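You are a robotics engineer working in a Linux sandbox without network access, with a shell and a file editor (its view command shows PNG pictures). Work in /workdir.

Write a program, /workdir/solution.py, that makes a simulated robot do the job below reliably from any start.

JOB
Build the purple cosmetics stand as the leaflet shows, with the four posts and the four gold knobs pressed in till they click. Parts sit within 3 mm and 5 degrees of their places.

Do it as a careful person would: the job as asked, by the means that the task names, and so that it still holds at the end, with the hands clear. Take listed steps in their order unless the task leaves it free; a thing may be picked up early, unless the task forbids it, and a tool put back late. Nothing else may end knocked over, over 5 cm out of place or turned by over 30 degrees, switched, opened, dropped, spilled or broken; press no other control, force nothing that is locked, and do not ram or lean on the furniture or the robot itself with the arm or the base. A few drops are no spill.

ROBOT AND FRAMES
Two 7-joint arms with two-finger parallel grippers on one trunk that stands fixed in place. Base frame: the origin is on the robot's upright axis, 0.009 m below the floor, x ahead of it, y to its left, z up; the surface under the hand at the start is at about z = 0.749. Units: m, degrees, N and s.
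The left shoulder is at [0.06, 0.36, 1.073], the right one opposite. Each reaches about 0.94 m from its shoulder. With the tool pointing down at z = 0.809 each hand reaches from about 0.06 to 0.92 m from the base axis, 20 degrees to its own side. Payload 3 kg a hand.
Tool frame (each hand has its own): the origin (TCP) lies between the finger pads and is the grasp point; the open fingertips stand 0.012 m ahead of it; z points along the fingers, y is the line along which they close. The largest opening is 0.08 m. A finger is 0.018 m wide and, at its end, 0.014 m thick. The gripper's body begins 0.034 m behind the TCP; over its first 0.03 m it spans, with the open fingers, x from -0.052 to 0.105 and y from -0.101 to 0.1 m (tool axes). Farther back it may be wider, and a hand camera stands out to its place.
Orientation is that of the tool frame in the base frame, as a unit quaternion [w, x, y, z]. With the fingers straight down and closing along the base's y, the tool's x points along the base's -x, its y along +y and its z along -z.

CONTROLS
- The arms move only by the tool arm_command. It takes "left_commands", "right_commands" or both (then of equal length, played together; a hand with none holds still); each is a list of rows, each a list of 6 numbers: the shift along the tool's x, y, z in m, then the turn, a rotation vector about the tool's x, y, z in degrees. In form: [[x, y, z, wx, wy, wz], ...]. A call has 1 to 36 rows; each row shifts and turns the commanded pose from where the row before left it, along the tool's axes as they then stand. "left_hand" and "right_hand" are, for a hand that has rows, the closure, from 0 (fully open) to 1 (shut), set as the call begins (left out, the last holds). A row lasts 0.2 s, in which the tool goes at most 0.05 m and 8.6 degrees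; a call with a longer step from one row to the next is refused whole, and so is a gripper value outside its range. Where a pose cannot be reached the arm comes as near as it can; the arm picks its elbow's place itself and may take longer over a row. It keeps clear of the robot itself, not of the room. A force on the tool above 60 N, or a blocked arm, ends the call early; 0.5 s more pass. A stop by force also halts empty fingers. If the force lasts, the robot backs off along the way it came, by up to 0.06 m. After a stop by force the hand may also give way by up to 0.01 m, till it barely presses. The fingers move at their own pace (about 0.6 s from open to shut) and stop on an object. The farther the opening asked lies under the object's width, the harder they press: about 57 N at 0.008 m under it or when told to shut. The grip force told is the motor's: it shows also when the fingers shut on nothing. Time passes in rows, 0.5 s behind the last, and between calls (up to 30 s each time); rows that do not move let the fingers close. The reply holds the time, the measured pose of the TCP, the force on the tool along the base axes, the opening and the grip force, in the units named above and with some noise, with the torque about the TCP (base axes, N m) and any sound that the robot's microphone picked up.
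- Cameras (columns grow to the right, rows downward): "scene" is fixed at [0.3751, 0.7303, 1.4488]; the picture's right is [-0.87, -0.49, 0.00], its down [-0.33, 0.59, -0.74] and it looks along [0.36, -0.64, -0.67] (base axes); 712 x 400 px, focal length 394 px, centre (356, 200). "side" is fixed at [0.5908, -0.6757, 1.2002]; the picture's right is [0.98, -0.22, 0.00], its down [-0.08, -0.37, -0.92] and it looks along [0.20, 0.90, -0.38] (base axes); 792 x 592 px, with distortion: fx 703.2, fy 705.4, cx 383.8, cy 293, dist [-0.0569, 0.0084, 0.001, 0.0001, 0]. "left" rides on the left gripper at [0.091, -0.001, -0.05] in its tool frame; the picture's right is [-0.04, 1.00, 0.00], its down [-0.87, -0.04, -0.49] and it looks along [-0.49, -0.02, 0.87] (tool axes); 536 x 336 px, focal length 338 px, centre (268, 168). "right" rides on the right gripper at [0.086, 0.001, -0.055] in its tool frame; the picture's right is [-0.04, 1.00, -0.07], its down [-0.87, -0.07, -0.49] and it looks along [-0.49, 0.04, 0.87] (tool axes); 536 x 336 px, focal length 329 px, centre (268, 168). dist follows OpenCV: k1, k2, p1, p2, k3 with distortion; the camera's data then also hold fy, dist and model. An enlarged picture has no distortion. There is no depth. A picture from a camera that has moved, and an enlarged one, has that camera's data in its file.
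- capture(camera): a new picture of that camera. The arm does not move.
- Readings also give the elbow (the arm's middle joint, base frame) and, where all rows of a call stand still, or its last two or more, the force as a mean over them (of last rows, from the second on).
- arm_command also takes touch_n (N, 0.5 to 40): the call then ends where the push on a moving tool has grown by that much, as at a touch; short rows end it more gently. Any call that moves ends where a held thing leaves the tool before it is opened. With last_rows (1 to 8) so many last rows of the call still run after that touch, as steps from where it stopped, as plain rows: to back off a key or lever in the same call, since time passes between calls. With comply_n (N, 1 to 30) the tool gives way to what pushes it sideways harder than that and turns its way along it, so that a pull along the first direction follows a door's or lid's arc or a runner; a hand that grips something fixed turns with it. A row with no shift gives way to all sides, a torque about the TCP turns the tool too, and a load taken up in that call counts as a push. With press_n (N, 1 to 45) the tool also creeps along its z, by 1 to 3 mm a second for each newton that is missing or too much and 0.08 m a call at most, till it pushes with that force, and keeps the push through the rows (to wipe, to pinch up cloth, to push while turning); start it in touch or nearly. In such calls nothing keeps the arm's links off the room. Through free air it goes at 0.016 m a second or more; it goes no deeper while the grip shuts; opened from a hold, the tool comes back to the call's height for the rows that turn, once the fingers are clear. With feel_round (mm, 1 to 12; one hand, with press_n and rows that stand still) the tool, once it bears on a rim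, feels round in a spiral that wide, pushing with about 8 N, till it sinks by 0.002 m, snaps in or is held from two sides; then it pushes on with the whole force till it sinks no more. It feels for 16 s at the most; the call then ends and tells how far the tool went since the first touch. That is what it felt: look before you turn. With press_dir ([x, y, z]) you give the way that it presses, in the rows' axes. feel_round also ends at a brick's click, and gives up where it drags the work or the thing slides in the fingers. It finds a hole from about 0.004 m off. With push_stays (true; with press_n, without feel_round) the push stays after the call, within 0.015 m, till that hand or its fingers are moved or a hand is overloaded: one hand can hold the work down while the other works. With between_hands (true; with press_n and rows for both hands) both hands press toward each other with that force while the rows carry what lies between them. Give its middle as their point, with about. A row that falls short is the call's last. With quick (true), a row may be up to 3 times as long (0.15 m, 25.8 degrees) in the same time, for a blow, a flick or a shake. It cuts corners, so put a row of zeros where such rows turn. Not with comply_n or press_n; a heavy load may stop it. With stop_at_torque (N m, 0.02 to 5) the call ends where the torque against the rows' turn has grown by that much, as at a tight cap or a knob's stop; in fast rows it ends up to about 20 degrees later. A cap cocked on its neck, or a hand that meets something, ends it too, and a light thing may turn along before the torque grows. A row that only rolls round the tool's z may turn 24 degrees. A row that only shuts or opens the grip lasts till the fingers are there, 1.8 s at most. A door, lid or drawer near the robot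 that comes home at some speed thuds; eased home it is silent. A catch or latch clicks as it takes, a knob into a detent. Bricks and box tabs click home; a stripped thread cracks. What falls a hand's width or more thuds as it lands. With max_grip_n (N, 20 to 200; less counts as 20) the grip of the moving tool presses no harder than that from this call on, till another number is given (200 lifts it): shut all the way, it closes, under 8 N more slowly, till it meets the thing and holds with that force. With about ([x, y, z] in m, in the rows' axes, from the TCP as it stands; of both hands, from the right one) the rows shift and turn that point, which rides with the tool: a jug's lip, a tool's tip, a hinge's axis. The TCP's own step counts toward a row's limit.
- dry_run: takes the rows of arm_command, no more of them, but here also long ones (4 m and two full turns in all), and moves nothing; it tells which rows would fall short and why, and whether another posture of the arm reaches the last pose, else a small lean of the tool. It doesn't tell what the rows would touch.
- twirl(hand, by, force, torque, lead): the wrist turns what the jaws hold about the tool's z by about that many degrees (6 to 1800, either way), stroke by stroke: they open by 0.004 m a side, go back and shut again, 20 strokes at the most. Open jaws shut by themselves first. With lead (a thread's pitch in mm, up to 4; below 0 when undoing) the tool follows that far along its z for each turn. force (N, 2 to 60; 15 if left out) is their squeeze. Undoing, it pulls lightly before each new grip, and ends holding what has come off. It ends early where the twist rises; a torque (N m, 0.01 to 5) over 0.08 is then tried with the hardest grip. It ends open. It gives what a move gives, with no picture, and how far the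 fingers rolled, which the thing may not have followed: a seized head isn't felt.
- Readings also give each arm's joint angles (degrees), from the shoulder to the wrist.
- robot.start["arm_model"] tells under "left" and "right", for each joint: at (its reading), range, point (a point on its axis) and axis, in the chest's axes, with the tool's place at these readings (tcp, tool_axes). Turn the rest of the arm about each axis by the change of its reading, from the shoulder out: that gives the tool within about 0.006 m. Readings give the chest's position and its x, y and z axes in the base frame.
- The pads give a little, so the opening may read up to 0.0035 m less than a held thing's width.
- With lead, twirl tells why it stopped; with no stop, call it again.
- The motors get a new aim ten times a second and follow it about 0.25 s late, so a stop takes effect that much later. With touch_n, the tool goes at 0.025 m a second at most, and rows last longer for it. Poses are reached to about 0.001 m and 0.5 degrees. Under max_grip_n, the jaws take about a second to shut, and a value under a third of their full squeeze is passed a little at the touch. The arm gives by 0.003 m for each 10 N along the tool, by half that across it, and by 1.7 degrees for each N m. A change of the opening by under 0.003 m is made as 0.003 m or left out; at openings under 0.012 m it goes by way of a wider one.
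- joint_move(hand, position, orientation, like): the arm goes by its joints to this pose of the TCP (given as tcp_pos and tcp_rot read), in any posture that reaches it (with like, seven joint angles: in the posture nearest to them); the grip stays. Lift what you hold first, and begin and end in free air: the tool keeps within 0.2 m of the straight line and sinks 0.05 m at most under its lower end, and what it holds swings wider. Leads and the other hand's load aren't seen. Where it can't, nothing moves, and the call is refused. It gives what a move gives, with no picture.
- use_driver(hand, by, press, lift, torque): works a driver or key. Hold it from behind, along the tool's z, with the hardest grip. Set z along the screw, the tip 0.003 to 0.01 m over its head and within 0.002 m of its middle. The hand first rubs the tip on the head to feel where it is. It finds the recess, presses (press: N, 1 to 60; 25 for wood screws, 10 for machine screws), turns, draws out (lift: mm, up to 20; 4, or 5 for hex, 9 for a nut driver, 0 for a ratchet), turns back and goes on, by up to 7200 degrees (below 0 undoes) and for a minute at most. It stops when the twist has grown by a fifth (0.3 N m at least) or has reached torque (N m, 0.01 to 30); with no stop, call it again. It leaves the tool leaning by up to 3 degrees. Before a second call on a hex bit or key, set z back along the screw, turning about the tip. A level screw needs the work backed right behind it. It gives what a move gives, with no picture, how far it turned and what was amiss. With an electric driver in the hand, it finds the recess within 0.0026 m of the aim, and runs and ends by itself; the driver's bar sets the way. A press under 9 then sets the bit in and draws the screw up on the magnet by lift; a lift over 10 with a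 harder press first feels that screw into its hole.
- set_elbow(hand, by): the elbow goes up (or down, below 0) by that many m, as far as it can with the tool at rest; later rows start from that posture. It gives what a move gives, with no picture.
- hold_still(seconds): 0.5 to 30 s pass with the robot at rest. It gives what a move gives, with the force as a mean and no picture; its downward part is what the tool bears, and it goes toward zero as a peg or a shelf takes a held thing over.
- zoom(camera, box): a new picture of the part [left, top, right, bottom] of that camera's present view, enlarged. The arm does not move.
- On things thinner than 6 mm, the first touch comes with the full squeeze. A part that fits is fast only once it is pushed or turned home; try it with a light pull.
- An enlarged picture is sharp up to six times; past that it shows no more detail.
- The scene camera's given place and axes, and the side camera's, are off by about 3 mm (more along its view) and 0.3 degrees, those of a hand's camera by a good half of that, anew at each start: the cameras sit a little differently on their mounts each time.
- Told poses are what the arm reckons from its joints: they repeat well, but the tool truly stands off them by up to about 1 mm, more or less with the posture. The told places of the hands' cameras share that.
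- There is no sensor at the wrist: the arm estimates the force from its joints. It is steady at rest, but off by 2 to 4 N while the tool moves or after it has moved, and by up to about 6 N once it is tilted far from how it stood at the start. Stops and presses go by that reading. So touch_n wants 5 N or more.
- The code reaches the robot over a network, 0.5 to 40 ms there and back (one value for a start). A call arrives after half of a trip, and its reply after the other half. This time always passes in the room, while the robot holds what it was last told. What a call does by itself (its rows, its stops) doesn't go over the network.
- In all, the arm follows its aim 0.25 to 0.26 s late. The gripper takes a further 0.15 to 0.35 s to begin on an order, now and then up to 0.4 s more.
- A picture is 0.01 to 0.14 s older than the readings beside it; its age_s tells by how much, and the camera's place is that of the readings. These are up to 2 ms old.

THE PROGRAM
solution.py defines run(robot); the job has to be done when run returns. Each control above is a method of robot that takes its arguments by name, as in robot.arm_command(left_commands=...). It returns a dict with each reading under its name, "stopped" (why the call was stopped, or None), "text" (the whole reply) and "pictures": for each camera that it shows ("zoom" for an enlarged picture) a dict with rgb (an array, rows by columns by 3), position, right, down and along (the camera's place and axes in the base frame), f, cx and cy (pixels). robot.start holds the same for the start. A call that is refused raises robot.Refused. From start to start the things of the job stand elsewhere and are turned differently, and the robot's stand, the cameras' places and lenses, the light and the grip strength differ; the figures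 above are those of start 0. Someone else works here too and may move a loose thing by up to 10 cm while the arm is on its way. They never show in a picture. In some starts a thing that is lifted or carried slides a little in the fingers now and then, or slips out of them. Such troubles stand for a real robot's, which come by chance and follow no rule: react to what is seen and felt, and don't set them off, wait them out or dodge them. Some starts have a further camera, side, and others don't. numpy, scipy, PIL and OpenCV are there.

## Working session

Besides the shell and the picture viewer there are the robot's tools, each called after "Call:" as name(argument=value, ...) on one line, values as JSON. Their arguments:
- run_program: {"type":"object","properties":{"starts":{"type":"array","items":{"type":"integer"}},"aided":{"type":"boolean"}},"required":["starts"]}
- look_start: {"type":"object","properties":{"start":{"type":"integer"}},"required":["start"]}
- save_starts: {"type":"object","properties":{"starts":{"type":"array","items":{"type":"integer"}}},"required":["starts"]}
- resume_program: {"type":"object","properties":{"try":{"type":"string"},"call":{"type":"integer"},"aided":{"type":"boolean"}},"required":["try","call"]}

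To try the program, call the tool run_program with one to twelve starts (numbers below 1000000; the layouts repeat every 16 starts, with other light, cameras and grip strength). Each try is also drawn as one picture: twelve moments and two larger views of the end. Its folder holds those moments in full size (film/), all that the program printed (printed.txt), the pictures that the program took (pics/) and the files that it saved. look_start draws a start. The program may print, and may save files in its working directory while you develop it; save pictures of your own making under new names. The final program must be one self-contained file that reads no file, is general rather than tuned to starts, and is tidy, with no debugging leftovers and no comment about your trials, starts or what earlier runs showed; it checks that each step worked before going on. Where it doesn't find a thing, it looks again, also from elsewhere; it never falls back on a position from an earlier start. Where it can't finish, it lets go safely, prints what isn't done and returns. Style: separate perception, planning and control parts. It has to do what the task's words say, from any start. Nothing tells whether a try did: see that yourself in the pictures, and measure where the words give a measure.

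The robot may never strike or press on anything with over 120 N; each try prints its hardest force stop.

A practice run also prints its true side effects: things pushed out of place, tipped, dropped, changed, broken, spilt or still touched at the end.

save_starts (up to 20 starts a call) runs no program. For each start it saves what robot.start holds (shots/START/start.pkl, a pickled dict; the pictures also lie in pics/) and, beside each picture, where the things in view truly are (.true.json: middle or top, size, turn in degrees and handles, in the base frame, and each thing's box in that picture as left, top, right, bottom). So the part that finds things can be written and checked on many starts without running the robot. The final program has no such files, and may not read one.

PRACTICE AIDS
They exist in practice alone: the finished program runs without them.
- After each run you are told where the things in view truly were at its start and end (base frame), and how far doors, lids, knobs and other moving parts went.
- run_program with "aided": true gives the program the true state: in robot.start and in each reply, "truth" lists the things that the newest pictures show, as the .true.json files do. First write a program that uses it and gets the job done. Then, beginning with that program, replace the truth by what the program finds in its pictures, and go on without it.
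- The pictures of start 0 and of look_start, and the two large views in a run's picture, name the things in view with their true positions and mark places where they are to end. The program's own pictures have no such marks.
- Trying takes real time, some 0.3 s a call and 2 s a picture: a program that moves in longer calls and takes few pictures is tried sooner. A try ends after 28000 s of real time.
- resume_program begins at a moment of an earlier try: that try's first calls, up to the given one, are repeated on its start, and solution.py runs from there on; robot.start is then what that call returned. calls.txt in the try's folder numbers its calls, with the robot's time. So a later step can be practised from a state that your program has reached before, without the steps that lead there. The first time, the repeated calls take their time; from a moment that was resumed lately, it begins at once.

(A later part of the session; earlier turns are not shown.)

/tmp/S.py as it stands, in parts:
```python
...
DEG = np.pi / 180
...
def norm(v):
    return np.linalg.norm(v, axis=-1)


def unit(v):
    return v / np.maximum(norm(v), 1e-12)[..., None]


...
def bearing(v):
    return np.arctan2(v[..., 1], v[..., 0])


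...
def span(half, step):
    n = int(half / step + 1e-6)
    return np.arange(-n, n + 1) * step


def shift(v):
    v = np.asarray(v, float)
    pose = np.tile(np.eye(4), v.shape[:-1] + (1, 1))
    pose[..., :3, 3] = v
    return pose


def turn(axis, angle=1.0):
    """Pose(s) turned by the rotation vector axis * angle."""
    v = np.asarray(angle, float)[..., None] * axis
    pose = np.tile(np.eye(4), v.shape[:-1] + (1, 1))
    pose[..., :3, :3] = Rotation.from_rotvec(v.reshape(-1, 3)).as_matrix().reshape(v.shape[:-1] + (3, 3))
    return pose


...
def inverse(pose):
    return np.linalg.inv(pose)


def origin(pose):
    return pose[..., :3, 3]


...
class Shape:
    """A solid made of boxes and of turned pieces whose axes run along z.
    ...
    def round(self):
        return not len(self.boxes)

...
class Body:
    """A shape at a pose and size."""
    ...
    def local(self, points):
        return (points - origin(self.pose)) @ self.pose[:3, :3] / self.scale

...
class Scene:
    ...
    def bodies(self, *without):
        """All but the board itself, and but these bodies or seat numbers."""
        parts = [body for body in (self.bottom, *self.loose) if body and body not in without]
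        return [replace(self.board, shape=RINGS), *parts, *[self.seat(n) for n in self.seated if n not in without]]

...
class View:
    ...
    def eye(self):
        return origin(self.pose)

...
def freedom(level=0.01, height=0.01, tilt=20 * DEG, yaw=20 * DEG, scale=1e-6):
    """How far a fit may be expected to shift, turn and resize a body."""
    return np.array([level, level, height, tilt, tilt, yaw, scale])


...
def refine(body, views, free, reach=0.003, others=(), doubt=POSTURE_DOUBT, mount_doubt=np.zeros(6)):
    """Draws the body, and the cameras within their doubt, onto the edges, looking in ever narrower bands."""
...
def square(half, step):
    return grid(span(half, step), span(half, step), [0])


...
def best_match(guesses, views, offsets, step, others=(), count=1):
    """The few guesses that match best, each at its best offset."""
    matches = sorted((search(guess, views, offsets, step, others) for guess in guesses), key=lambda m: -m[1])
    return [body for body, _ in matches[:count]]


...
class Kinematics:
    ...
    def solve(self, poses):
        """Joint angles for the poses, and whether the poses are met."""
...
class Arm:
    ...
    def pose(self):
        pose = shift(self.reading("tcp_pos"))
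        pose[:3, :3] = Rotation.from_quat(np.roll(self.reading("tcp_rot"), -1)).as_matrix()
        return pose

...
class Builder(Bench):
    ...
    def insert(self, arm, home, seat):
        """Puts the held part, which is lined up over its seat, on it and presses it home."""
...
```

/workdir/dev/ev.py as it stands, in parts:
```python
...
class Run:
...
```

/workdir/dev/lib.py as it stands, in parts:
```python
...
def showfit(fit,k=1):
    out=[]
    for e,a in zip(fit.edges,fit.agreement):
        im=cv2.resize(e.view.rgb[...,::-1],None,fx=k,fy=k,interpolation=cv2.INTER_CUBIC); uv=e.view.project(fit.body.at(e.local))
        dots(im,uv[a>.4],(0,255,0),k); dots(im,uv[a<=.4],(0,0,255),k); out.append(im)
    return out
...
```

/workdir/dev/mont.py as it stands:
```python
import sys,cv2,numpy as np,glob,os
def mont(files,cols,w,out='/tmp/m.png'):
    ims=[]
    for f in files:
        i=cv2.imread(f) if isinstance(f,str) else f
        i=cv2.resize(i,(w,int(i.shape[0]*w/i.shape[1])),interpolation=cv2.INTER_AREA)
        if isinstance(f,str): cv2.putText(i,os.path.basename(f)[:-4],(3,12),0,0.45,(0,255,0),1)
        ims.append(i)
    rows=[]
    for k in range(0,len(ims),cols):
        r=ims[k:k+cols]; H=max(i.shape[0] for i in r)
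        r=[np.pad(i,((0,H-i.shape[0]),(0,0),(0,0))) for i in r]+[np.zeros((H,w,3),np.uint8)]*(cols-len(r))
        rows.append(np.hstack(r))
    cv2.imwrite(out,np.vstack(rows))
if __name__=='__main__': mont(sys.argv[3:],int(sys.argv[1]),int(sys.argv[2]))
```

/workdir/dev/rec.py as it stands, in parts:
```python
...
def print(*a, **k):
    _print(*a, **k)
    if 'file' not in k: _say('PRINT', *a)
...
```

View /tmp/m.png

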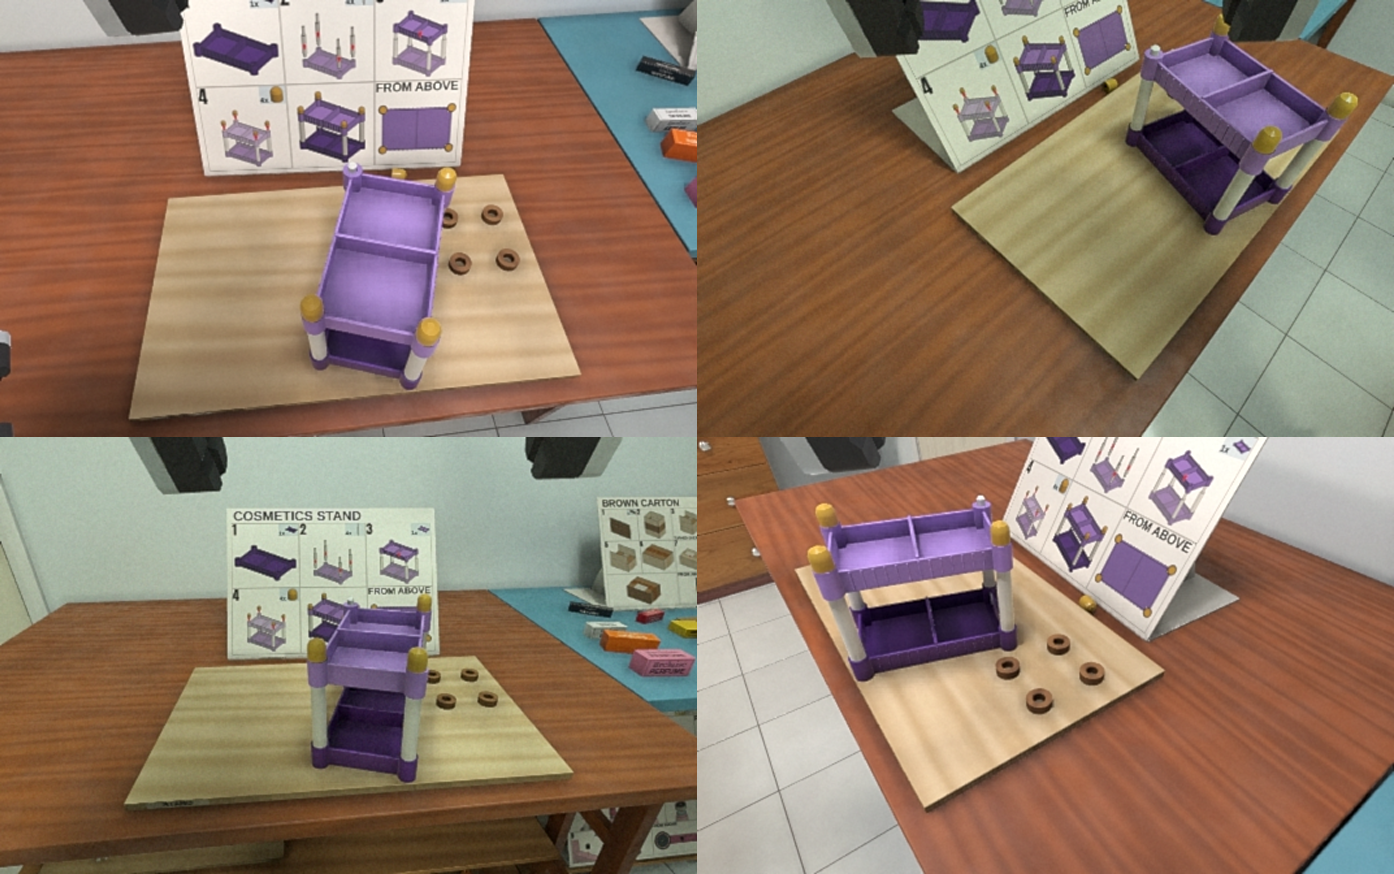

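View /workdir/start0/pics/000_side.png

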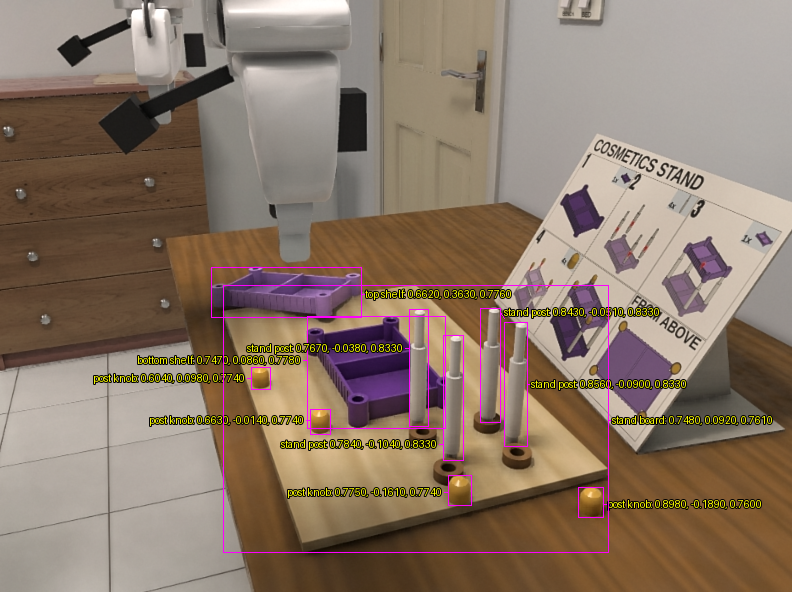

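```bash
cd /workdir; cat src/b_fit.py
```

```text
# ======================================================================================================
# Perception: pictures, and fitting a model to their edges
# ======================================================================================================

def ramp(value, low, high):
    return np.clip((value - low) / (high - low), 0, 1)


def sample(image, pixels):
    flat = pixels.reshape(-1, 2).astype(np.float32)
    rows = np.pad(flat, ((0, -len(flat) % 512 or 512), (0, 0))).reshape(-1, 512, 2)
    values = cv2.remap(image, rows, None, cv2.INTER_LINEAR, borderMode=cv2.BORDER_REPLICATE)
    return values.reshape((-1,) + image.shape[2:])[:len(flat)].reshape(pixels.shape[:-1] + image.shape[2:])


def slopes(image):
    return [cv2.Sobel(image, cv2.CV_32F, *order, scale=1 / 8) for order in ((1, 0), (0, 1))]


@dataclass(eq=False)
class View:
    """A picture with its camera (x right, y down, z along), and the robot's parts that may hide things in it."""
    source: str
    rgb: np.ndarray
    pose: np.ndarray
    f: float
    middle: np.ndarray
    screens: list = field(default_factory=list)
    cast: tuple = (0.14, 0.29)      # the hue that this camera gives to the board; at first, that of pale wood
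    maps: dict = field(default_factory=dict)

    @property
    def eye(self):
        return origin(self.pose)

    def project(self, points):
        q = (points - self.eye) @ self.pose[:3, :3]
        return self.middle + self.f * q[..., :2] / np.maximum(q[..., 2:], 1e-4)

    def pixel_size(self, points):
        return np.maximum((points - self.eye) @ self.pose[:3, 2], 0.03) / self.f

    def frames(self, pixels, border=3):
        return np.all((pixels > border) & (pixels < np.array(self.rgb.shape[1::-1]) - 1 - border), -1)

    def shows(self, points, others=()):
        """Which points are in the picture and hidden neither by the robot nor by the other bodies."""
        seen = self.frames(self.project(points))
        for bodies, slack in ((self.screens, -2 * MM), (others, -0.3 * MM)):
            for body in bodies:
                seen[seen] = ~body.blocks(self.eye, points[seen], slack)
        return seen

    def kept(self, key, make):
        if key not in self.maps:
            self.maps[key] = make()
        return self.maps[key]

    def unscreened(self):
        """1 for the pixels that look past the robot's hands, else 0."""
        def make():
            mask = np.ones(self.rgb.shape[:2], np.float32)
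            points = np.concatenate([body.skin for body in self.screens])
            points = points[self.frames(self.project(points), -20)]
            for (u, v), size in zip(self.project(points), self.pixel_size(points)):
                cv2.circle(mask, (int(u), int(v)), int(0.006 / size) + 1, 0, cv2.FILLED)
            return mask
        return self.kept("unscreened", make)

    def blurred(self, sigma):
        return self.kept(sigma, lambda: cv2.GaussianBlur(self.rgb.astype(np.float32), (0, 0), sigma))

    def tones(self):
        """Per pixel, how much redder and yellower than the board it is, and how bright; all as logarithms."""
        r, g, b = np.moveaxis(np.log(self.blurred(0.8) + 6), -1, 0)
        return np.dstack([r - g - self.cast[0], g - b - self.cast[1], g]).astype(np.float32)

    def likeness(self, colour):
        """How much each pixel has this colour, 0 to about 1."""
        def make():
            red, yellow, bright = np.moveaxis(self.tones(), -1, 0)
            if colour == "purple":
                return ramp(yellow, -0.36, -0.52) * ramp(red, -0.16, -0.06)
            if colour == "white":
                return ramp(abs(yellow + 0.22), 0.19, 0.08) * ramp(abs(red + 0.08), 0.17, 0.08) * ramp(bright, 3.8, 4.2)
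            if colour == "gold":
                return 4 * np.maximum(yellow - 0.8 * red, 0) * np.exp(1.3 * (bright - np.percentile(bright, 90)))
            hue = ramp(abs(yellow), 0.17, 0.09) * ramp(abs(red), 0.11, 0.05)
            return hue * ramp(bright - np.percentile(bright * hue, 95), -0.55, -0.25)
        return self.kept((colour, self.cast), make)

    def edge_field(self, colour, sigma):
        """Per pixel: the edge direction as (cos 2a, sin 2a), and the way out of the colour; both fade with contrast."""
        def make():
            image = self.blurred(sigma)
            gx, gy = [g * sigma / (image.mean(-1, keepdims=True) + 30) for g in slopes(image)]
            xx, yy, xy = [cv2.GaussianBlur(p.sum(-1), (0, 0), 0.7 * sigma) for p in (gx * gx, gy * gy, gx * gy)]
            total = xx + yy + 0.02 ** 2
            cx, cy = [-g * sigma for g in slopes(cv2.GaussianBlur(self.likeness(colour), (0, 0), sigma))]
            size = np.hypot(cx, cy) + 0.15
            return np.dstack([(xx - yy) / total, 2 * xy / total, cx / size, cy / size]).astype(np.float32)
        return self.kept((colour, self.cast, sigma), make)


def octave(pixels):
    """The blur, out of a few, that suits a detail of so many pixels."""
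    return float(0.8 * 1.5 ** np.clip(np.round(np.log(pixels / 0.8) / np.log(1.5)), 0, 7))


@dataclass
class Outline:
    """The edges of a body that a view should show."""
    view: View
    local: np.ndarray      # points on the body
    normal: np.ndarray     # across the edge in the picture; outward where it is the body's outline
    outer: np.ndarray      # whether it is
    found: np.ndarray = None      # the pixel where an edge was found
    strength: np.ndarray = None   # how clear that edge is, 0 to 1


def outline(body, view, others=(), gap=4):
    """The visible edges, a point about every gap pixels. The trays' rounded walls count only from afar."""
    size = view.pixel_size(body.centre)
    eye = body.local(view.eye)
    local, tangent = body.shape.edges(eye, max(gap * size, 0.7 * MM), gap * size > 3.5 * MM)
    seen = view.frames(view.project(body.at(local)))
    local, tangent = local[seen], tangent[seen]
    lifted = local + 2.5 * MM * unit(eye - local)
    seen = ~body.shape.blocks(eye, lifted) & view.shows(body.at(lifted), others)
    sunk = body.shape.distance(local) < -1.2 * MM
    seen &= sunk | ~body.shape.blocks(eye, local)
    local, tangent = local[seen], tangent[seen]
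    across = unit(np.cross(local - eye, tangent)) * max(1.5 * size, 0.6 * MM)
    ahead, behind = [body.shape.blocks(eye, eye + 3 * (local + s * across - eye), 0) for s in (1, -1)]
    across[ahead] *= -1
    normal = unit(view.project(body.at(local + tangent * MM)) - view.project(body.at(local)))[:, ::-1] * (1, -1)
    side = np.sum(normal * (view.project(body.at(local + across)) - view.project(body.at(local))), -1)
    return Outline(view, local, normal * np.sign(side)[:, None], ahead != behind)


def search(body, views, offsets, step, others=()):
    """Tries the body at all offsets, which lie step apart. Returns it at the best, and how well it matches there."""
    total, count = np.zeros(len(offsets)), 20
    for view in views:
        pixels = step / view.pixel_size(body.centre)
        edge = outline(body, view, others, gap=max(3, 1.3 * pixels))
        nx, ny = edge.normal.T
        wanted = np.stack([nx * nx - ny * ny, 2 * nx * ny, nx * edge.outer, ny * edge.outer], -1)
        wanted[~edge.outer] *= 0.6
        pixel = view.project(body.at(edge.local) + offsets[:, None])
        seen = sample(view.edge_field(body.shape.colour, octave(0.5 * pixels)), pixel)
        total += np.einsum("onk,nk,on->o", seen, wanted, view.frames(pixel))
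        count += len(nx)
    return body.moved(shift(offsets[total.argmax()])), total.max() / count


def trace(body, view, reach, others=()):
    """Looks across each edge of the body, reach to either side, for the edge in the picture."""
    edge = outline(body, view, others)
    points = body.at(edge.local)
    pixel = view.project(points)
    half = max(2.5, reach / view.pixel_size(points.mean(0) if len(points) else body.centre))
    sigma, step = octave(half / 7), half / 8
    across = pixel[:, None] + (np.arange(-12, 13) * step)[:, None] * edge.normal[:, None]
    along = edge.normal[:, None, ::-1] * (1, -1) * 1.2 * sigma
    before, on, after = [sample(view.blurred(sigma), across + k * along) for k in (-1, 0, 1)]
    level = on.mean((1, 2))[:, None] + 30
    slope = norm(np.gradient(before + on + after, axis=1)) / 3 / step * sigma / level
    sideways = norm(after - before) / 2.4 / level
    clear = slope ** 2 / (slope ** 2 + 4 * sideways ** 2 + 0.012 ** 2)
    like = sample(view.likeness(body.shape.colour), across)
    leaves = np.clip(like[:, :-6] - like[:, 6:], -1, 1) * edge.outer[:, None]
    peak = (slope[:, 3:-3] >= slope[:, 2:-4]) & (slope[:, 3:-3] > slope[:, 4:-2])
    merit = peak * (np.sqrt(slope) * clear)[:, 3:-3] * np.exp(leaves - (np.arange(-9, 10) / 7) ** 2)
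    i, k = np.arange(len(pixel)), merit.argmax(1) + 3
    a, b, c = slope[i, k - 1], slope[i, k], slope[i, k + 1]
    offset = (k - 12 + np.clip((c - a) / np.maximum(4 * b - 2 * a - 2 * c, 1e-9), -0.5, 0.5)) * step
    edge.found = pixel + offset[:, None] * edge.normal
    edge.strength = clear[i, k] * peak.any(1)
    return edge


def misfit(body, edge):
    """How far (m) each found edge lies from the model's, the way a point must go to close that, and pixel sizes."""
    view, points = edge.view, body.at(edge.local)
    pixel, size = view.project(points), view.pixel_size(points)
    depthwise = -np.sum(edge.normal * (pixel - view.middle), -1) / view.f
    way = np.column_stack([edge.normal, depthwise]) @ view.pose[:3, :3].T
    return np.sum(edge.normal * (edge.found - pixel), -1) * size, way, size


def freedom(level=0.01, height=0.01, tilt=20 * DEG, yaw=20 * DEG, scale=1e-6):
    """How far a fit may be expected to shift, turn and resize a body."""
    return np.array([level, level, height, tilt, tilt, yaw, scale])


# How far a camera may be off in its own axes: anew with each posture of the arm, and for good on its mount.
POSTURE_DOUBT = np.repeat([0.6 * MM, 0.08 * DEG], 3)
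MOUNT_DOUBT = np.array([2 * MM, 2 * MM, 4 * MM, 0.2 * DEG, 0.2 * DEG, 0.2 * DEG])


def adjusted(body, change):
    grown = replace(body, scale=body.scale * (1 + change[6]))
    return grown.moved(shift(change[:3]) @ about(body.centre, turn(change[3:6])) @ shift(body.centre - grown.centre))


def small_motion(change):
    return shift(change[:3]) @ turn(change[3:])


@dataclass
class Fit:
    body: Body
    edges: list
    camera_errors: np.ndarray

    @property
    def views(self):
        return [edge.view for edge in self.edges]

    @cached_property
    def agreement(self):
        """Per view and edge point, whether the picture has a clear edge just there."""
        result = []
        for edge in self.edges:
            error, _, size = misfit(self.body, edge)
            result.append(edge.strength * (np.abs(error) < np.maximum(0.9 * size, 0.35 * MM)))
        return result

    @property
    def quality(self):
        """The share of the expected edges that are there; the outline counts double."""
        weights = [1 + edge.outer for edge in self.edges]
        return sum(a @ w for a, w in zip(self.agreement, weights)) / (sum(w.sum() for w in weights) + 10)


def equations(body, edges):
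    """The edges' misfits, how they change with the body and with each camera, their pixel sizes and strengths."""
    parts = []
    for k, edge in enumerate(edges):
        error, way, size = misfit(body, edge)
        points, axes = body.at(edge.local), edge.view.pose[:3, :3]
        lever = points - body.centre
        rates = np.zeros((len(points), 7 + 6 * len(edges)))
        rates[:, :7] = np.column_stack([way, np.cross(lever, way), np.sum(lever * way, -1)])
        rates[:, 7 + 6 * k:13 + 6 * k] = -np.hstack([way @ axes, np.cross(points - edge.view.eye, way) @ axes])
        parts.append((error, rates, size, edge.strength))
    return [np.concatenate(column) for column in zip(*parts)]


def refine(body, views, free, reach=0.003, others=(), doubt=POSTURE_DOUBT, mount_doubt=np.zeros(6)):
    """Draws the body, and the cameras within their doubt, onto the edges, looking in ever narrower bands."""
    same_camera = [[a.source == b.source for a in views] for b in views]
    spread = np.kron(np.eye(len(views)), np.diag(doubt ** 2)) + np.kron(same_camera, np.diag(mount_doubt ** 2))
    prior = np.linalg.inv(block_diag(np.diag(free ** 2), spread))
    change, fitted, placed = np.zeros(len(prior)), body, views
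    for band in np.geomspace(reach, 0.6 * MM, 5):
        edges = [trace(fitted, view, band, others) for view in placed]
        error, rates, size, strength = equations(fitted, edges)
        step = np.zeros_like(change)
        for tolerance in (0.8, 0.5, 0.3, 0.2, 0.2):
            left = (error - rates @ step) / np.maximum(tolerance * band, 0.6 * size)
            weight = strength / (1 + left ** 2) ** 2 / (size + 0.5 * MM) ** 2
            step = np.linalg.solve(rates.T * weight @ rates + prior, rates.T @ (weight * error) - prior @ change)
        change = change + step
        fitted, camera_errors = adjusted(body, change[:7]), change[7:].reshape(-1, 6)
        placed = [replace(view, pose=view.pose @ small_motion(off)) for view, off in zip(views, camera_errors)]
    return Fit(fitted, [replace(edge, view=view) for edge, view in zip(edges, placed)], camera_errors)
```

```bash
cd /workdir; cat src/c_find.py
```

```text
# ======================================================================================================
# Perception: finding the things on the table
# ======================================================================================================

PLAN_CELL = 4 * MM
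PLAN = grid(np.arange(0.35, 1.15, PLAN_CELL), np.arange(-0.85, 0.85, PLAN_CELL), [0]).reshape(200, -1, 3)
TABLE_HEIGHTS = np.arange(0.68, 0.86, 0.01)


def votes(views, images, points):
    """The mean of the images at the points, over the views that show them; less where only one does."""
    total, count = 0, 0
    for view, image in zip(views, images):
        pixels = view.project(points)
        shown = view.frames(pixels) * sample(view.unscreened(), pixels)
        total, count = total + sample(image, pixels) * shown, count + shown
    return (total / np.maximum(count, 1.7)).astype(np.float32)


def spots(view, colour, width, near):
    """The likeness of a colour where it stands out in patches narrower than width, at about the distance of near."""
    pixels = int(width / view.pixel_size(near)) | 1
    image = view.likeness(colour)
    narrow = cv2.morphologyEx(image, cv2.MORPH_TOPHAT, np.ones((pixels, pixels), np.uint8))
    return np.clip(np.minimum(narrow, 1.5 * (image - cv2.GaussianBlur(image, (0, 0), pixels / 2))), 0, 1)


def peaks(score, count, apart, least):
    """The cells of the highest local maxima of a map over PLAN."""
    cells = np.argwhere((score == ndimage.maximum_filter(score, int(2 * apart / PLAN_CELL) | 1)) & (score > least))
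    return sorted(map(tuple, cells), key=lambda cell: -score[cell])[:count]


def rectangles(image, length, width, count):
    """(Score, pose at z = 0) where a rectangle of this size is brightest against its border in a map over PLAN."""
    steps = span(np.hypot(length, width) / 2 + 0.04, PLAN_CELL)
    yaws, scores = np.arange(0, 180, 3) * DEG, []
    for yaw in yaws:
        local = np.abs(apply(turn(Z, -yaw), grid(steps, steps, [0]))).reshape(len(steps), -1, 3)
        outside = np.maximum(local[..., 0] - length / 2, local[..., 1] - width / 2)
        inner, border = outside < 0, (outside >= 0) & (outside < 0.025)
        kernel = inner / inner.sum() - 0.6 * border / border.sum()
        scores.append(cv2.filter2D(image, -1, kernel.astype(np.float32), borderType=cv2.BORDER_CONSTANT))
    score, yaw = np.max(scores, 0), yaws[np.argmax(scores, 0)]
    return [(score[cell], shift(PLAN[cell]) @ turn(Z, yaw[cell])) for cell in peaks(score, count, 0.03, 0.15)]


def square(half, step):
    return grid(span(half, step), span(half, step), [0])


def cube(half, step):
    return grid(*[span(half, step)] * 3)


def best_match(guesses, views, offsets, step, others=(), count=1):
    """The few guesses that match best, each at its best offset."""
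    matches = sorted((search(guess, views, offsets, step, others) for guess in guesses), key=lambda m: -m[1])
    return [body for body, _ in matches[:count]]


def turned_about_centre(body, rotations):
    return [body.moved(about(body.centre, turn(rotation))) for rotation in rotations]


def distinct(fits, apart, least):
    """The good fits, best first, without those that repeat a better one."""
    kept = []
    for fit in sorted(fits, key=lambda f: -f.quality):
        if fit.quality > least and all(norm(fit.body.centre - k.body.centre) > apart for k in kept):
            kept.append(fit)
    return kept


def tones_at(views, points, others=()):
    """The median tones of the points in the views that show them."""
    seen = [sample(view.tones(), view.project(points[view.shows(points, others)])) for view in views]
    return np.median(np.concatenate(seen + [np.zeros((1, 3))]), 0)


def shelf_level(views):
    """The height of the shelves' feet: at about that height the views agree best on what is purple."""
    images = [view.likeness("purple") for view in views]
    return max(TABLE_HEIGHTS, key=lambda z: np.sum(votes(views, images, PLAN[::2, ::2] + z * Z) ** 3)) - 0.016


def find_shelves(views, levels, scale, count, others=()):
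    """Up to so many shelves, with their feet near these levels. Steep tilts are tried last."""
    images, guesses, fits = [view.likeness("purple") for view in views], [], []
    for level in levels:
        purple = votes(views, images, PLAN + (level + 0.016) * Z)
        guesses += [(score, Body(TOP, shift(level * Z) @ pose, scale))
                    for score, pose in rectangles(purple, 0.2 * scale, 0.125 * scale, 4)]
    guesses.sort(key=lambda guess: -guess[0])
    for tilt, (_, guess) in product((0, 21 * DEG), guesses[:5]):
        good = distinct(fits, 0.05, 0.5)
        if len(good) < count and all(norm(fit.body.centre - guess.centre) > 0.09 for fit in good):
            turns = grid(span(tilt, 7 * DEG), span(tilt, 7 * DEG), span(4 * DEG, 4 * DEG))
            body, = best_match(turned_about_centre(guess, turns), views, cube(0.018, 0.006), 0.006, others)
            fits.append(refine(body, views, freedom(scale=0.03), 0.009, others, mount_doubt=MOUNT_DOUBT))
    return [fit.body for fit in distinct(fits, 0.05, 0.4)[:count]]


def name_shelves(shelves, views):
    """Two shelves as (bottom, top): the darker is the bottom one."""
    floor = grid(span(0.07, 0.01), span(0.03, 0.01), [0.02])
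    dark, light = sorted(shelves, key=lambda shelf: tones_at(views, shelf.at(floor))[2])
    return replace(dark, shape=BOTTOM), replace(light, shape=TOP)


def colour_cast(views, points, others):
    """The hue that the camera of these views gives to the board, from points that mostly lie on it."""
    return tuple((views[0].cast + tones_at(views, points, others)[:2]).tolist())


def find_board(views, level, scale, others):
    """The board with its top near this level; its y axis points away from the robot."""
    wood = votes(views, [view.likeness("wood") + 0.5 * view.likeness("purple") for view in views], PLAN + level * Z)
    half_length, half_width, thickness = BOARD.boxes[0, :, 1] * scale
    fits = []
    for _, pose in rectangles(wood, 2 * half_length, 2 * half_width, 2):
        guess = Body(BOARD, shift((level - thickness) * Z) @ pose @ turn(Z, np.pi * (pose[0, 1] < 0)), scale)
        yaws = turned_about_centre(guess, span(3 * DEG, 1.5 * DEG)[:, None] * Z)
        body, = best_match(yaws, views, square(0.042, 0.006), 0.006, others)
        fits.append(refine(body, views, freedom(height=MM, tilt=1e-6), 0.009, others, mount_doubt=MOUNT_DOUBT))
    return next((fit.body for fit in distinct(fits, 1.0, 0.3)), None)


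def inset(board, points):
    """How far inside the board's edges points lie."""
    return (BOARD.boxes[0, :2, 1] - np.abs(board.local(points)[..., :2])).min(-1) * board.scale


def top_of(board):
    return board.at(2 * BOARD.middle)[2]


def ground(board, points):
    """The height of the board or the table under the points."""
    return np.where(inset(board, points) > 0, top_of(board), origin(board.pose)[2])


def near_board(board, points):
    """Whether a part may be at these points: around the board, but not where the leaflet stands behind it."""
    along, across, _ = np.moveaxis(board.local(points), -1, 0)
    return (inset(board, points) > -0.25) & ((across < 0.2) | (np.abs(along) > 0.22))


def standing_posts(views, board, others):
    """The posts that stand upright on the board or the table, clearest first."""
    images = [spots(view, "white", 0.06, board.centre) for view in views]
    feet = PLAN + ground(board, PLAN)[..., None] * Z
    score = np.mean([votes(views, images, feet + z * Z) for z in np.arange(0.015, 0.14, 0.015)], 0)
    fits = []
    for cell in peaks(score * near_board(board, feet), 16, 0.012, 0.2):
        post, _ = search(Body(POST, shift(feet[cell]), board.scale), views, square(0.009, 0.003), 0.003, others)
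        fits.append(refine(post, views, freedom(height=0.5 * MM, tilt=0.5 * DEG), 0.003, others))
    return [squared(fit.body, board) for fit in distinct(apart_from(fits, others), 0.016, 0.43)]


def fallen_posts(views, board, others):
    """What may be posts that lie or lean, likeliest first: straight runs of white in the space over the table."""
    images = [spots(view, "white", 0.06, board.centre) for view in views]
    near = PLAN[near_board(board, PLAN)]
    space = (near[:, None] + np.arange(0.008, 0.08, 0.005)[:, None] * Z + origin(board.pose) * Z).reshape(-1, 3)
    score = votes(views, images, space)
    cloud = space[np.argsort(-score)[:min(4000, np.sum(score > 0.4))]]
    for body in others:
        cloud = cloud[body.distance(cloud) > (0.006 if body.shape is POST else 0)]
    length, fits, random = 2 * POST.middle[2] * board.scale, [], np.random.default_rng(0)
    while len(cloud) > 10 and len(fits) < 10:
        a, b = random.choice(cloud, (2, 20000))
        apt = (norm(b - a) > 0.04) & (norm(b - a) < length)
        if not apt.any():
            break
        axes = unit(b - a)[apt]
        centres = (a + b)[apt] / 2 + axes * random.uniform(-0.02, 0.02, (apt.sum(), 1))
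        runs = centres[:, None] + axes[:, None] * np.linspace(-length / 2, length / 2, 15)[:, None]
        rests = np.abs(runs[..., 2].min(1) - top_of(board) - 0.003) < 0.016
        best = np.argmax(votes(views, images, runs).mean(1) + 0.1 * rests)
        for axis in (axes[best], -axes[best]):
            guess = Body(POST, shift(centres[best] - axis * length / 2) @ turn(swing(Z, axis)), board.scale)
            offsets = grid(span(0.004, 0.004), span(0.004, 0.004), span(0.036, 0.003)) @ guess.pose[:3, :3].T
            fits.append(refine(search(guess, views, offsets, 0.004, others)[0], views, freedom(), 0.006, others))
        cloud = cloud[segment_distance(runs[best, :1], runs[best, -1:], cloud)[0] > 0.018]
    fits = [fit for fit in apart_from(fits, others) if has_colour(fit.body, views, others)]
    return [squared(fit.body, board) for fit in distinct(fits, 0.016, 0.38)]


def likely_knobs(views, board, others):
    """What may be loose knobs, on the table or in a shelf, likeliest first. How they lie is only a guess from afar."""
    images, fits = [spots(view, "gold", 0.04, board.centre) for view in views], []
    raised = [body for body in others if body.shape is TOP and body.centre[2] > top_of(board) + 0.05]
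    floors = [(top_of(board), near_board(board, PLAN)),
              *[(origin(shelf.pose)[2] + 0.008, norm((PLAN - shelf.centre)[..., :2]) < 0.1) for shelf in raised]]
    for level, area in floors:
        points = PLAN + (level + 0.007) * Z
        score = cv2.GaussianBlur(votes(views, images, points), (0, 0), 1.2) * area
        for cell in peaks(score, 16, 0.012, 0.15):
            guess = Body(KNOB, shift(points[cell] - KNOB.middle), board.scale)
            body, _ = search(guess, views, cube(0.012, 0.003), 0.003, others)
            fits.append(refine(body, views, freedom(tilt=0.5 * DEG), 0.003, others))
    return [squared(fit.body, board) for fit in distinct(apart_from(fits, others), 0.016, 0.25)]


def apart_from(fits, others):
    return [fit for fit in fits if all(body.distance(fit.body.centre) > 0.002 for body in others)]


def same_part(guess, known):
    """The one of the known parts that is at the place of the guess, or None."""
    alike = (part for part in known if part.shape is guess.shape)
    return next((part for part in alike if norm(part.centre - guess.centre) < 0.008), None)


def squared(part, board):
    """A round part with its y axis level; if it nearly stands on the board or the table, then exactly so."""
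    foot = origin(part.pose)
    floor = ground(board, foot + square(0.005, 0.005))
    gap = min(foot[2] - floor, key=abs)
    if part.tilt < (8 if part.shape is KNOB else 2) * DEG and abs(gap) < 0.0025:
        return replace(part, pose=shift(foot - gap * Z))
    return replace(part, pose=shift(foot) @ turn(Z, bearing(part.axis)) @ turn(Y, part.tilt))


def rests(part, board, others):
    """Whether a part bears on something, and neither floats nor sinks in."""
    points = part.at(part.shape.surface(2.5 * MM))
    gap = min(np.min(points[:, 2] - ground(board, points)), *[body.distance(points).min() for body in others])
    return abs(gap) < 0.003


def track(body, views, others, free, reach=0.012):
    """Fits a body again that may have been pushed a little along the table."""
    body, _ = search(body, views, square(reach, 0.002), 0.002, others)
    return refine(body, views, free, 0.003, others)


def fit_in_hand(part, tool, views, others):
    """Fits a held part, which may have slid or turned between the pads, in views whose cameras are set right."""
    slides = grid(span(0.014, 0.002), [0], span(0.026 if part.shape is POST else 0.014, 0.002)) @ tool[:3, :3].T
    if part.shape is POST:
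        slides = apply(turn(swing(-tool[:3, 2], part.axis)), slides) - 0.012 * part.axis
    free = freedom(tilt=(1.5 if part.shape is KNOB else 5) * DEG)

    def best_fit(guesses):
        fits = [refine(body, views, free, 0.003, others, doubt=POSTURE_DOUBT / 4) for body in guesses]
        return max(fits, key=lambda fit: fit.quality)

    sunk = [part.moved(shift(-depth * Z)) for depth in np.arange(0, 0.013, 0.003)]
    slid = best_fit([*sunk, search(part, views, slides, 0.002, others)[0]])
    if slid.quality > 0.6:
        return slid
    turns = span(36 * DEG, (6 if part.shape is KNOB else 2) * DEG)
    guesses = [part.moved(about(origin(tool), turn(tool[:3, 1], angle))) for angle in turns]
    turned = best_fit(best_match(guesses, views, slides, 0.002, others, count=3))
    return turned if turned.quality > slid.quality + (0.15 if part.shape is KNOB else 0.05) else slid


def knob_guesses(knob, views, others):
    """The likeliest ways in which a knob stands or lies at about this place."""
    images = [cv2.GaussianBlur(spots(view, "gold", 0.04, knob.centre), (0, 0), 0.006 / view.pixel_size(knob.centre))
              for view in views]
    places = knob.centre + cube(0.02, 0.002)
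    vacant = np.all([body.distance(places) > 0.004 for body in others], 0)
    golden = places[np.argmax(votes(views, images, places) * vacant)]
    outlined = search(knob, views, cube(0.009, 0.003), 0.003)[0].centre
    attitudes = [(0, 0), (180, 0), *product((50, 90, 116, 151), range(0, 360, 24))]
    guesses = [replace(knob, pose=shift(centre) @ turn(Z, yaw * DEG) @ turn(Y, tilt * DEG) @ shift(-KNOB.middle))
               for tilt, yaw in attitudes for centre in (golden, outlined)]
    return [match for group, count in ((guesses[:2], 2), (guesses[2:4], 1), (guesses[4:], 8))
            for match in best_match(group, views, cube(0.006, 0.002), 0.002, others, count)]


def post_guesses(post, views, others):
    """A lying post at about this place, either way round."""
    post, _ = search(post, views, cube(0.009, 0.003), 0.003, others)
    return [search(body, views, span(0.02, 0.002)[:, None] * post.axis, 0.002, others)[0]
            for body in turned_about_centre(post, np.outer([0, np.pi], post.pose[:3, 1]))]


def fit_closely(part, views, board, others):
    """Fits a loose post or knob in close views, whichever way round it lies."""
    def merit(fit):
        strayed = ramp(norm(fit.body.centre - part.centre), 0.014, 0.022) if part.shape is KNOB else 0
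        return fit.quality + 0.15 * rests(fit.body, board, others) - 0.1 * strayed

    guesses = (knob_guesses if part.shape is KNOB else post_guesses)(part, views, others)
    return max((refine(body, views, freedom(), 0.003, others) for body in guesses), key=merit)


def seen_in_depth(points, views, others):
    """Whether two of the views show a good share of the points from well apart."""
    rays = [unit(view.eye - points.mean(0)) for view in views if view.shows(points, others).mean() > 0.25]
    return any(norm(a - b) > 0.45 for a, b in product(rays, rays))


def has_colour(body, views, others):
    inner, colour = body.centre + 0.6 * (body.skin - body.centre), body.shape.colour
    values = [sample(view.likeness(colour), view.project(inner[view.shows(inner, others)])) for view in views]
    return np.median(np.concatenate(values + [[0]])) > 0.3


def levelled(shelf, board):
    """A shelf that nearly lies flat on the board, exactly so."""
    if shelf.tilt > 1.5 * DEG or abs(origin(shelf.pose)[2] - top_of(board)) > 0.004:
        return shelf
    return replace(shelf, pose=shift([*origin(shelf.pose)[:2], top_of(board)]) @ turn(Z, bearing(shelf.pose[:3, 0])))


def find_stand(views, last, held):
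    """The scene with only the shelves and what sits on its seats; None without the bottom shelf.

    Of the last scene it keeps which parts are home, and follows the board, which lies loose. held: the shapes in hand.
    """
    fit = track(last.board, views, last.bodies(), freedom(height=1e-6, tilt=1e-6), reach=0.03)
    board, level = fit.body if fit.quality > 0.5 else last.board, top_of(last.board)
    storey = SEATS[TOP_SEAT][1] * board.scale
    wanted = [shape for shape in (BOTTOM, TOP) if shape not in held]
    shelves = find_shelves(views, [level + storey[2]], board.scale, 1) if len(last.home) >= TOP_SEAT else []
    if shelves and TOP in wanted and shelves[0].tilt < 8 * DEG:
        under = levelled(replace(shelves[0], pose=shift([*shelves[0].centre[:2], level])
                                 @ turn(Z, bearing(shelves[0].pose[:3, 0]))), board)
        named = {BOTTOM: under, TOP: shelves[0]}
    else:
        shelves += find_shelves(views, [level], board.scale, len(wanted) - len(shelves))
        named = dict(zip(wanted, name_shelves(shelves, views) if len(shelves) == 2 else shelves))
    if BOTTOM in wanted and BOTTOM not in named:
        return None
    for shape, shelf in named.items():
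        others = [other for other in named.values() if other is not shelf]
        fit = refine(Body(shape, shelf.pose, board.scale), views, freedom(), 0.005, others)
        named[shape] = levelled(fit.body, board)
    scene = Scene(board, named.get(BOTTOM), [named[TOP]] if TOP in named else [], set(last.home), set(last.home))
    if scene.bottom and last.bottom and scene.bottom.pose[:3, 0] @ last.bottom.pose[:3, 0] < 0:
        scene.bottom = replace(scene.bottom, pose=scene.bottom.pose @ turn(Z, np.pi))
    for seat in scene.due() if scene.bottom else ():
        if is_taken(scene, seat, views):
            scene.seated.add(seat)
    if TOP_SEAT in scene.seated:
        scene.loose = []
    return scene


def is_taken(scene, seat, views):
    """Whether a part sits on the seat, pressed in or not."""
    if seat == TOP_SEAT:
        return any(norm(shelf.centre - scene.seat(seat).centre) < 0.003 for shelf in scene.loose)
    others = scene.bodies()
    part, _ = search(scene.seat(seat), views, np.arange(0, 0.014, 0.002)[:, None] * Z, 0.002, others)
    fit = refine(part, views, freedom(level=MM, tilt=2 * DEG), 0.003, others)
    return fit.quality > 0.4 and has_colour(fit.body, views, others)
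```

```bash
cd /workdir/dev; cat lib.py | head -50; cat > /tmp/l1.py <<'E'
import sys; sys.path.insert(0,'/workdir/dev')
from ev import *
r=Run('037_start3210')
views,last,held=r[83]; board=last.board
def ray(k,u,v):
    ox,oy=(k%2)*697,(k//2)*437
    p=np.array([535-(u-ox)/1.3,335-(v-oy)/1.3]); V=views[k]
    return V.eye,unit(V.pose[:3,:3]@np.array([*(p-V.middle)/V.f,1]))
def tri(*rs):
    A=sum(np.eye(3)-np.outer(d,d) for o,d in rs); b=sum((np.eye(3)-np.outer(d,d))@o for o,d in rs); return np.linalg.solve(A,b)
bl=tri(ray(0,205,174),ray(1,957,171),ray(2,226,659)); br=tri(ray(0,464,166),ray(2,440,655),ray(3,1147,638))
print(bl,br,norm(bl-br),origin(board.pose),board.local(np.array([bl,br]))*board.scale)
# side edge plane from view 1: (957,171)->(866,2)
o,d1=ray(1,957,171); _,d2=ray(1,897,66); n=np.cross(d1,d2); o2,d=ray(2,226,508); tl=o2+d*((o-o2)@n)/(d@n); print(tl,norm(tl-bl),np.degrees(np.arcsin((tl-bl)[2]/norm(tl-bl))))
E
python /tmp/l1.py
```

```text
import glob,sys,types,pickle,os
import numpy as np, cv2
np.set_printoptions(precision=4,suppress=True,linewidth=200)
S=types.ModuleType('S'); sys.modules['S']=S
_src=''.join(open(f).read() for f in sorted(glob.glob('/workdir/src/[a-y]_*.py')))
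open('/tmp/S.py','w').write(_src)
exec(compile(_src,'/tmp/S.py','exec'),S.__dict__)
globals().update({k:v for k,v in S.__dict__.items() if not k.startswith('__')})
from mont import mont
def mkview(p,src='x'):
    T=np.eye(4); T[:3,:3]=Rotation.from_matrix(np.array([p['right'],p['down'],p['along']]).T).as_matrix(); T[:3,3]=p['position']
    return View(src,p['rgb'],T,p['f'],np.array([p['cx'],p['cy']])-.5)
def tcp(st,h):
    q=st[h+'_tcp_rot']; T=shift(st[h+'_tcp_pos']); T[:3,:3]=Rotation.from_quat([*q[1:],q[0]]).as_matrix(); return T
def dots(im,uv,col,k=1,r=12):
    for u in uv:
        if abs(u).max()<1e4: cv2.circle(im,(int(((u[0]+.5)*k-.5)*16),int(((u[1]+.5)*k-.5)*16)),r,col,-1,cv2.LINE_AA,4)
def overlay(v,bodies,k=1,others=()):
    im=cv2.resize(v.rgb[...,::-1],None,fx=k,fy=k,interpolation=cv2.INTER_CUBIC)
    for b in bodies:
        e=outline(b,v,others); uv=v.project(b.at(e.local)); dots(im,uv[e.outer],(0,255,0),k); dots(im,uv[~e.outer],(255,255,0),k)
    return im
def showfit(fit,k=1):
    out=[]
    for e,a in zip(fit.edges,fit.agreement):
        im=cv2.resize(e.view.rgb[...,::-1],None,fx=k,fy=k,interpolation=cv2.INTER_CUBIC); uv=e.view.project(fit.body.at(e.local))
        dots(im,uv[a>.4],(0,255,0),k); dots(im,uv[a<=.4],(0,0,255),k); out.append(im)
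    return out
def loaddata(run):
    d=pickle.load(open(f'/workdir/runs/{run}/data.pkl','rb')); T={}
    for s in d['shots']:
        s['view']=View(s['source'],cv2.imdecode(s['rgb'],1),s['pose'],s['f'],s['middle'],[fingers(s['tool'],s['opening']),hand(s['otool'],s['oopening'])])
        if s['tag']!='cal':
          for t in s['truth']:
            if not any(u['name']==t['name'] and norm(np.array(u['centre'])-t['centre'])<.01 for u in T.values()): T[len(T)]=t
    d['truth']=list(T.values()); return d
def tbody(t):
    sh={'bottom shelf':BOTTOM,'top shelf':TOP,'stand post':POST,'post knob':KNOB,'stand board':BOARD}[t['name']]
    sc={'stand post':t['size'][2]/.148,'post knob':t['size'][2]/.024,'stand board':t['size'][0]/.55}.get(t['name'],t['size'][0]/.212)
    return Body(sh,shift([*t['centre'][:2],t['foot_top_z'][0]])@turn(Z,t['yaw']*DEG),sc)
[0.8935 0.2529 0.739 ] [ 0.9122 -0.1696  0.7411] 0.42298865429216564 [0.7068 0.0188 0.7354] [[-0.2153  0.2081  0.0036]
 [ 0.2071  0.1866  0.0058]]
[1.0589 0.2656 0.9971] 0.3068806542034469 57.273084287424695
```

```bash
cd /workdir/dev; cat > /tmp/l2.py <<'E'
import sys,time; sys.path.insert(0,'/workdir/dev')
from ev import *
def mk(w,h): return Shape("leaflet", "white", boxes=[(-w/2, w/2, 0, 3, 0, h)])
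LEAFLET=mk(424,303)
ims=[]
for run in sys.argv[1:]:
    r=Run(run); n=next(i for i,e in enumerate(r.events) if e[0]=='find_stand'); views,last,held=r[n]; board=last.board; t=time.time()
    guesses=[Body(LEAFLET, board.pose@shift([0,0.2*board.scale,0.003])@turn(Z,yaw)@turn(X,-33*DEG)) for yaw in span(9*DEG,3*DEG)]
    body,=best_match(guesses,views,square(0.06,0.01),0.01,last.bodies())
    fit=refine(body,views,freedom(level=.02,height=.003,tilt=3*DEG,scale=.03),0.012,last.bodies())
    fit=refine(fit.body,views,freedom(level=.02,height=.003,tilt=3*DEG,scale=.03),0.005,last.bodies())
    b=fit.body; L=inverse(board.pose)@b.pose
    print(run,'q%.2f'%fit.quality,'bs%.3f ls%.3f'%(board.scale,b.scale),(origin(L)*1000).round(),'yaw%.1f tilt%.1f'%(bearing(L[:3,0])/DEG,b.tilt/DEG),'%.1fs'%(time.time()-t),flush=True)
    ims+=showfit(fit,1)
mont(ims[:8],4,400)
E
python /tmp/l2.py 3200 3201 3202 3203 3204 3205 3206 3207 3208 3209 3210 3211 1612 1613 1614 1615
```

```text
3200 q0.85 bs0.958 ls0.995 [ 35. 236.   4.] yaw-6.6 tilt32.9 0.3s
3201 q0.85 bs1.026 ls1.008 [  3. 211.   5.] yaw4.5 tilt34.3 0.3s
3202 q0.89 bs0.939 ls1.015 [ 19. 198.   4.] yaw5.5 tilt31.9 0.3s
3203 q0.92 bs1.028 ls1.007 [-21. 207.   5.] yaw-0.5 tilt33.5 0.3s
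3204 q0.84 bs0.945 ls1.001 [ 51. 217.   1.] yaw1.6 tilt32.4 0.3s
3205 q0.94 bs1.033 ls1.003 [ 29. 215.   2.] yaw-6.7 tilt30.8 0.3s
3206 q0.79 bs1.023 ls0.992 [ 31. 204.   3.] yaw9.8 tilt32.6 0.3s
3207 q0.82 bs0.998 ls0.993 [ 58. 217.   2.] yaw3.5 tilt32.6 0.3s
3208 q0.89 bs1.000 ls1.010 [ 29. 200.   2.] yaw2.7 tilt32.6 0.3s
3209 q0.87 bs1.038 ls1.016 [ 37. 239.   5.] yaw-7.0 tilt32.7 0.3s
3210 q0.92 bs0.962 ls1.016 [  1. 198.   4.] yaw-2.5 tilt32.7 0.3s
3211 q0.92 bs0.966 ls1.006 [-39. 191.   7.] yaw-5.7 tilt33.6 0.3s
1612 q0.78 bs1.023 ls0.970 [  9. 173.  12.] yaw-1.1 tilt32.5 0.3s
1613 q0.91 bs1.026 ls1.012 [ 19. 197.   1.] yaw-3.5 tilt32.7 0.3s
1614 q0.79 bs0.997 ls0.992 [  3. 168.  10.] yaw0.0 tilt33.1 0.3s
1615 q0.83 bs0.982 ls1.003 [ 59. 207.   4.] yaw0.5 tilt33.0 0.3s
```

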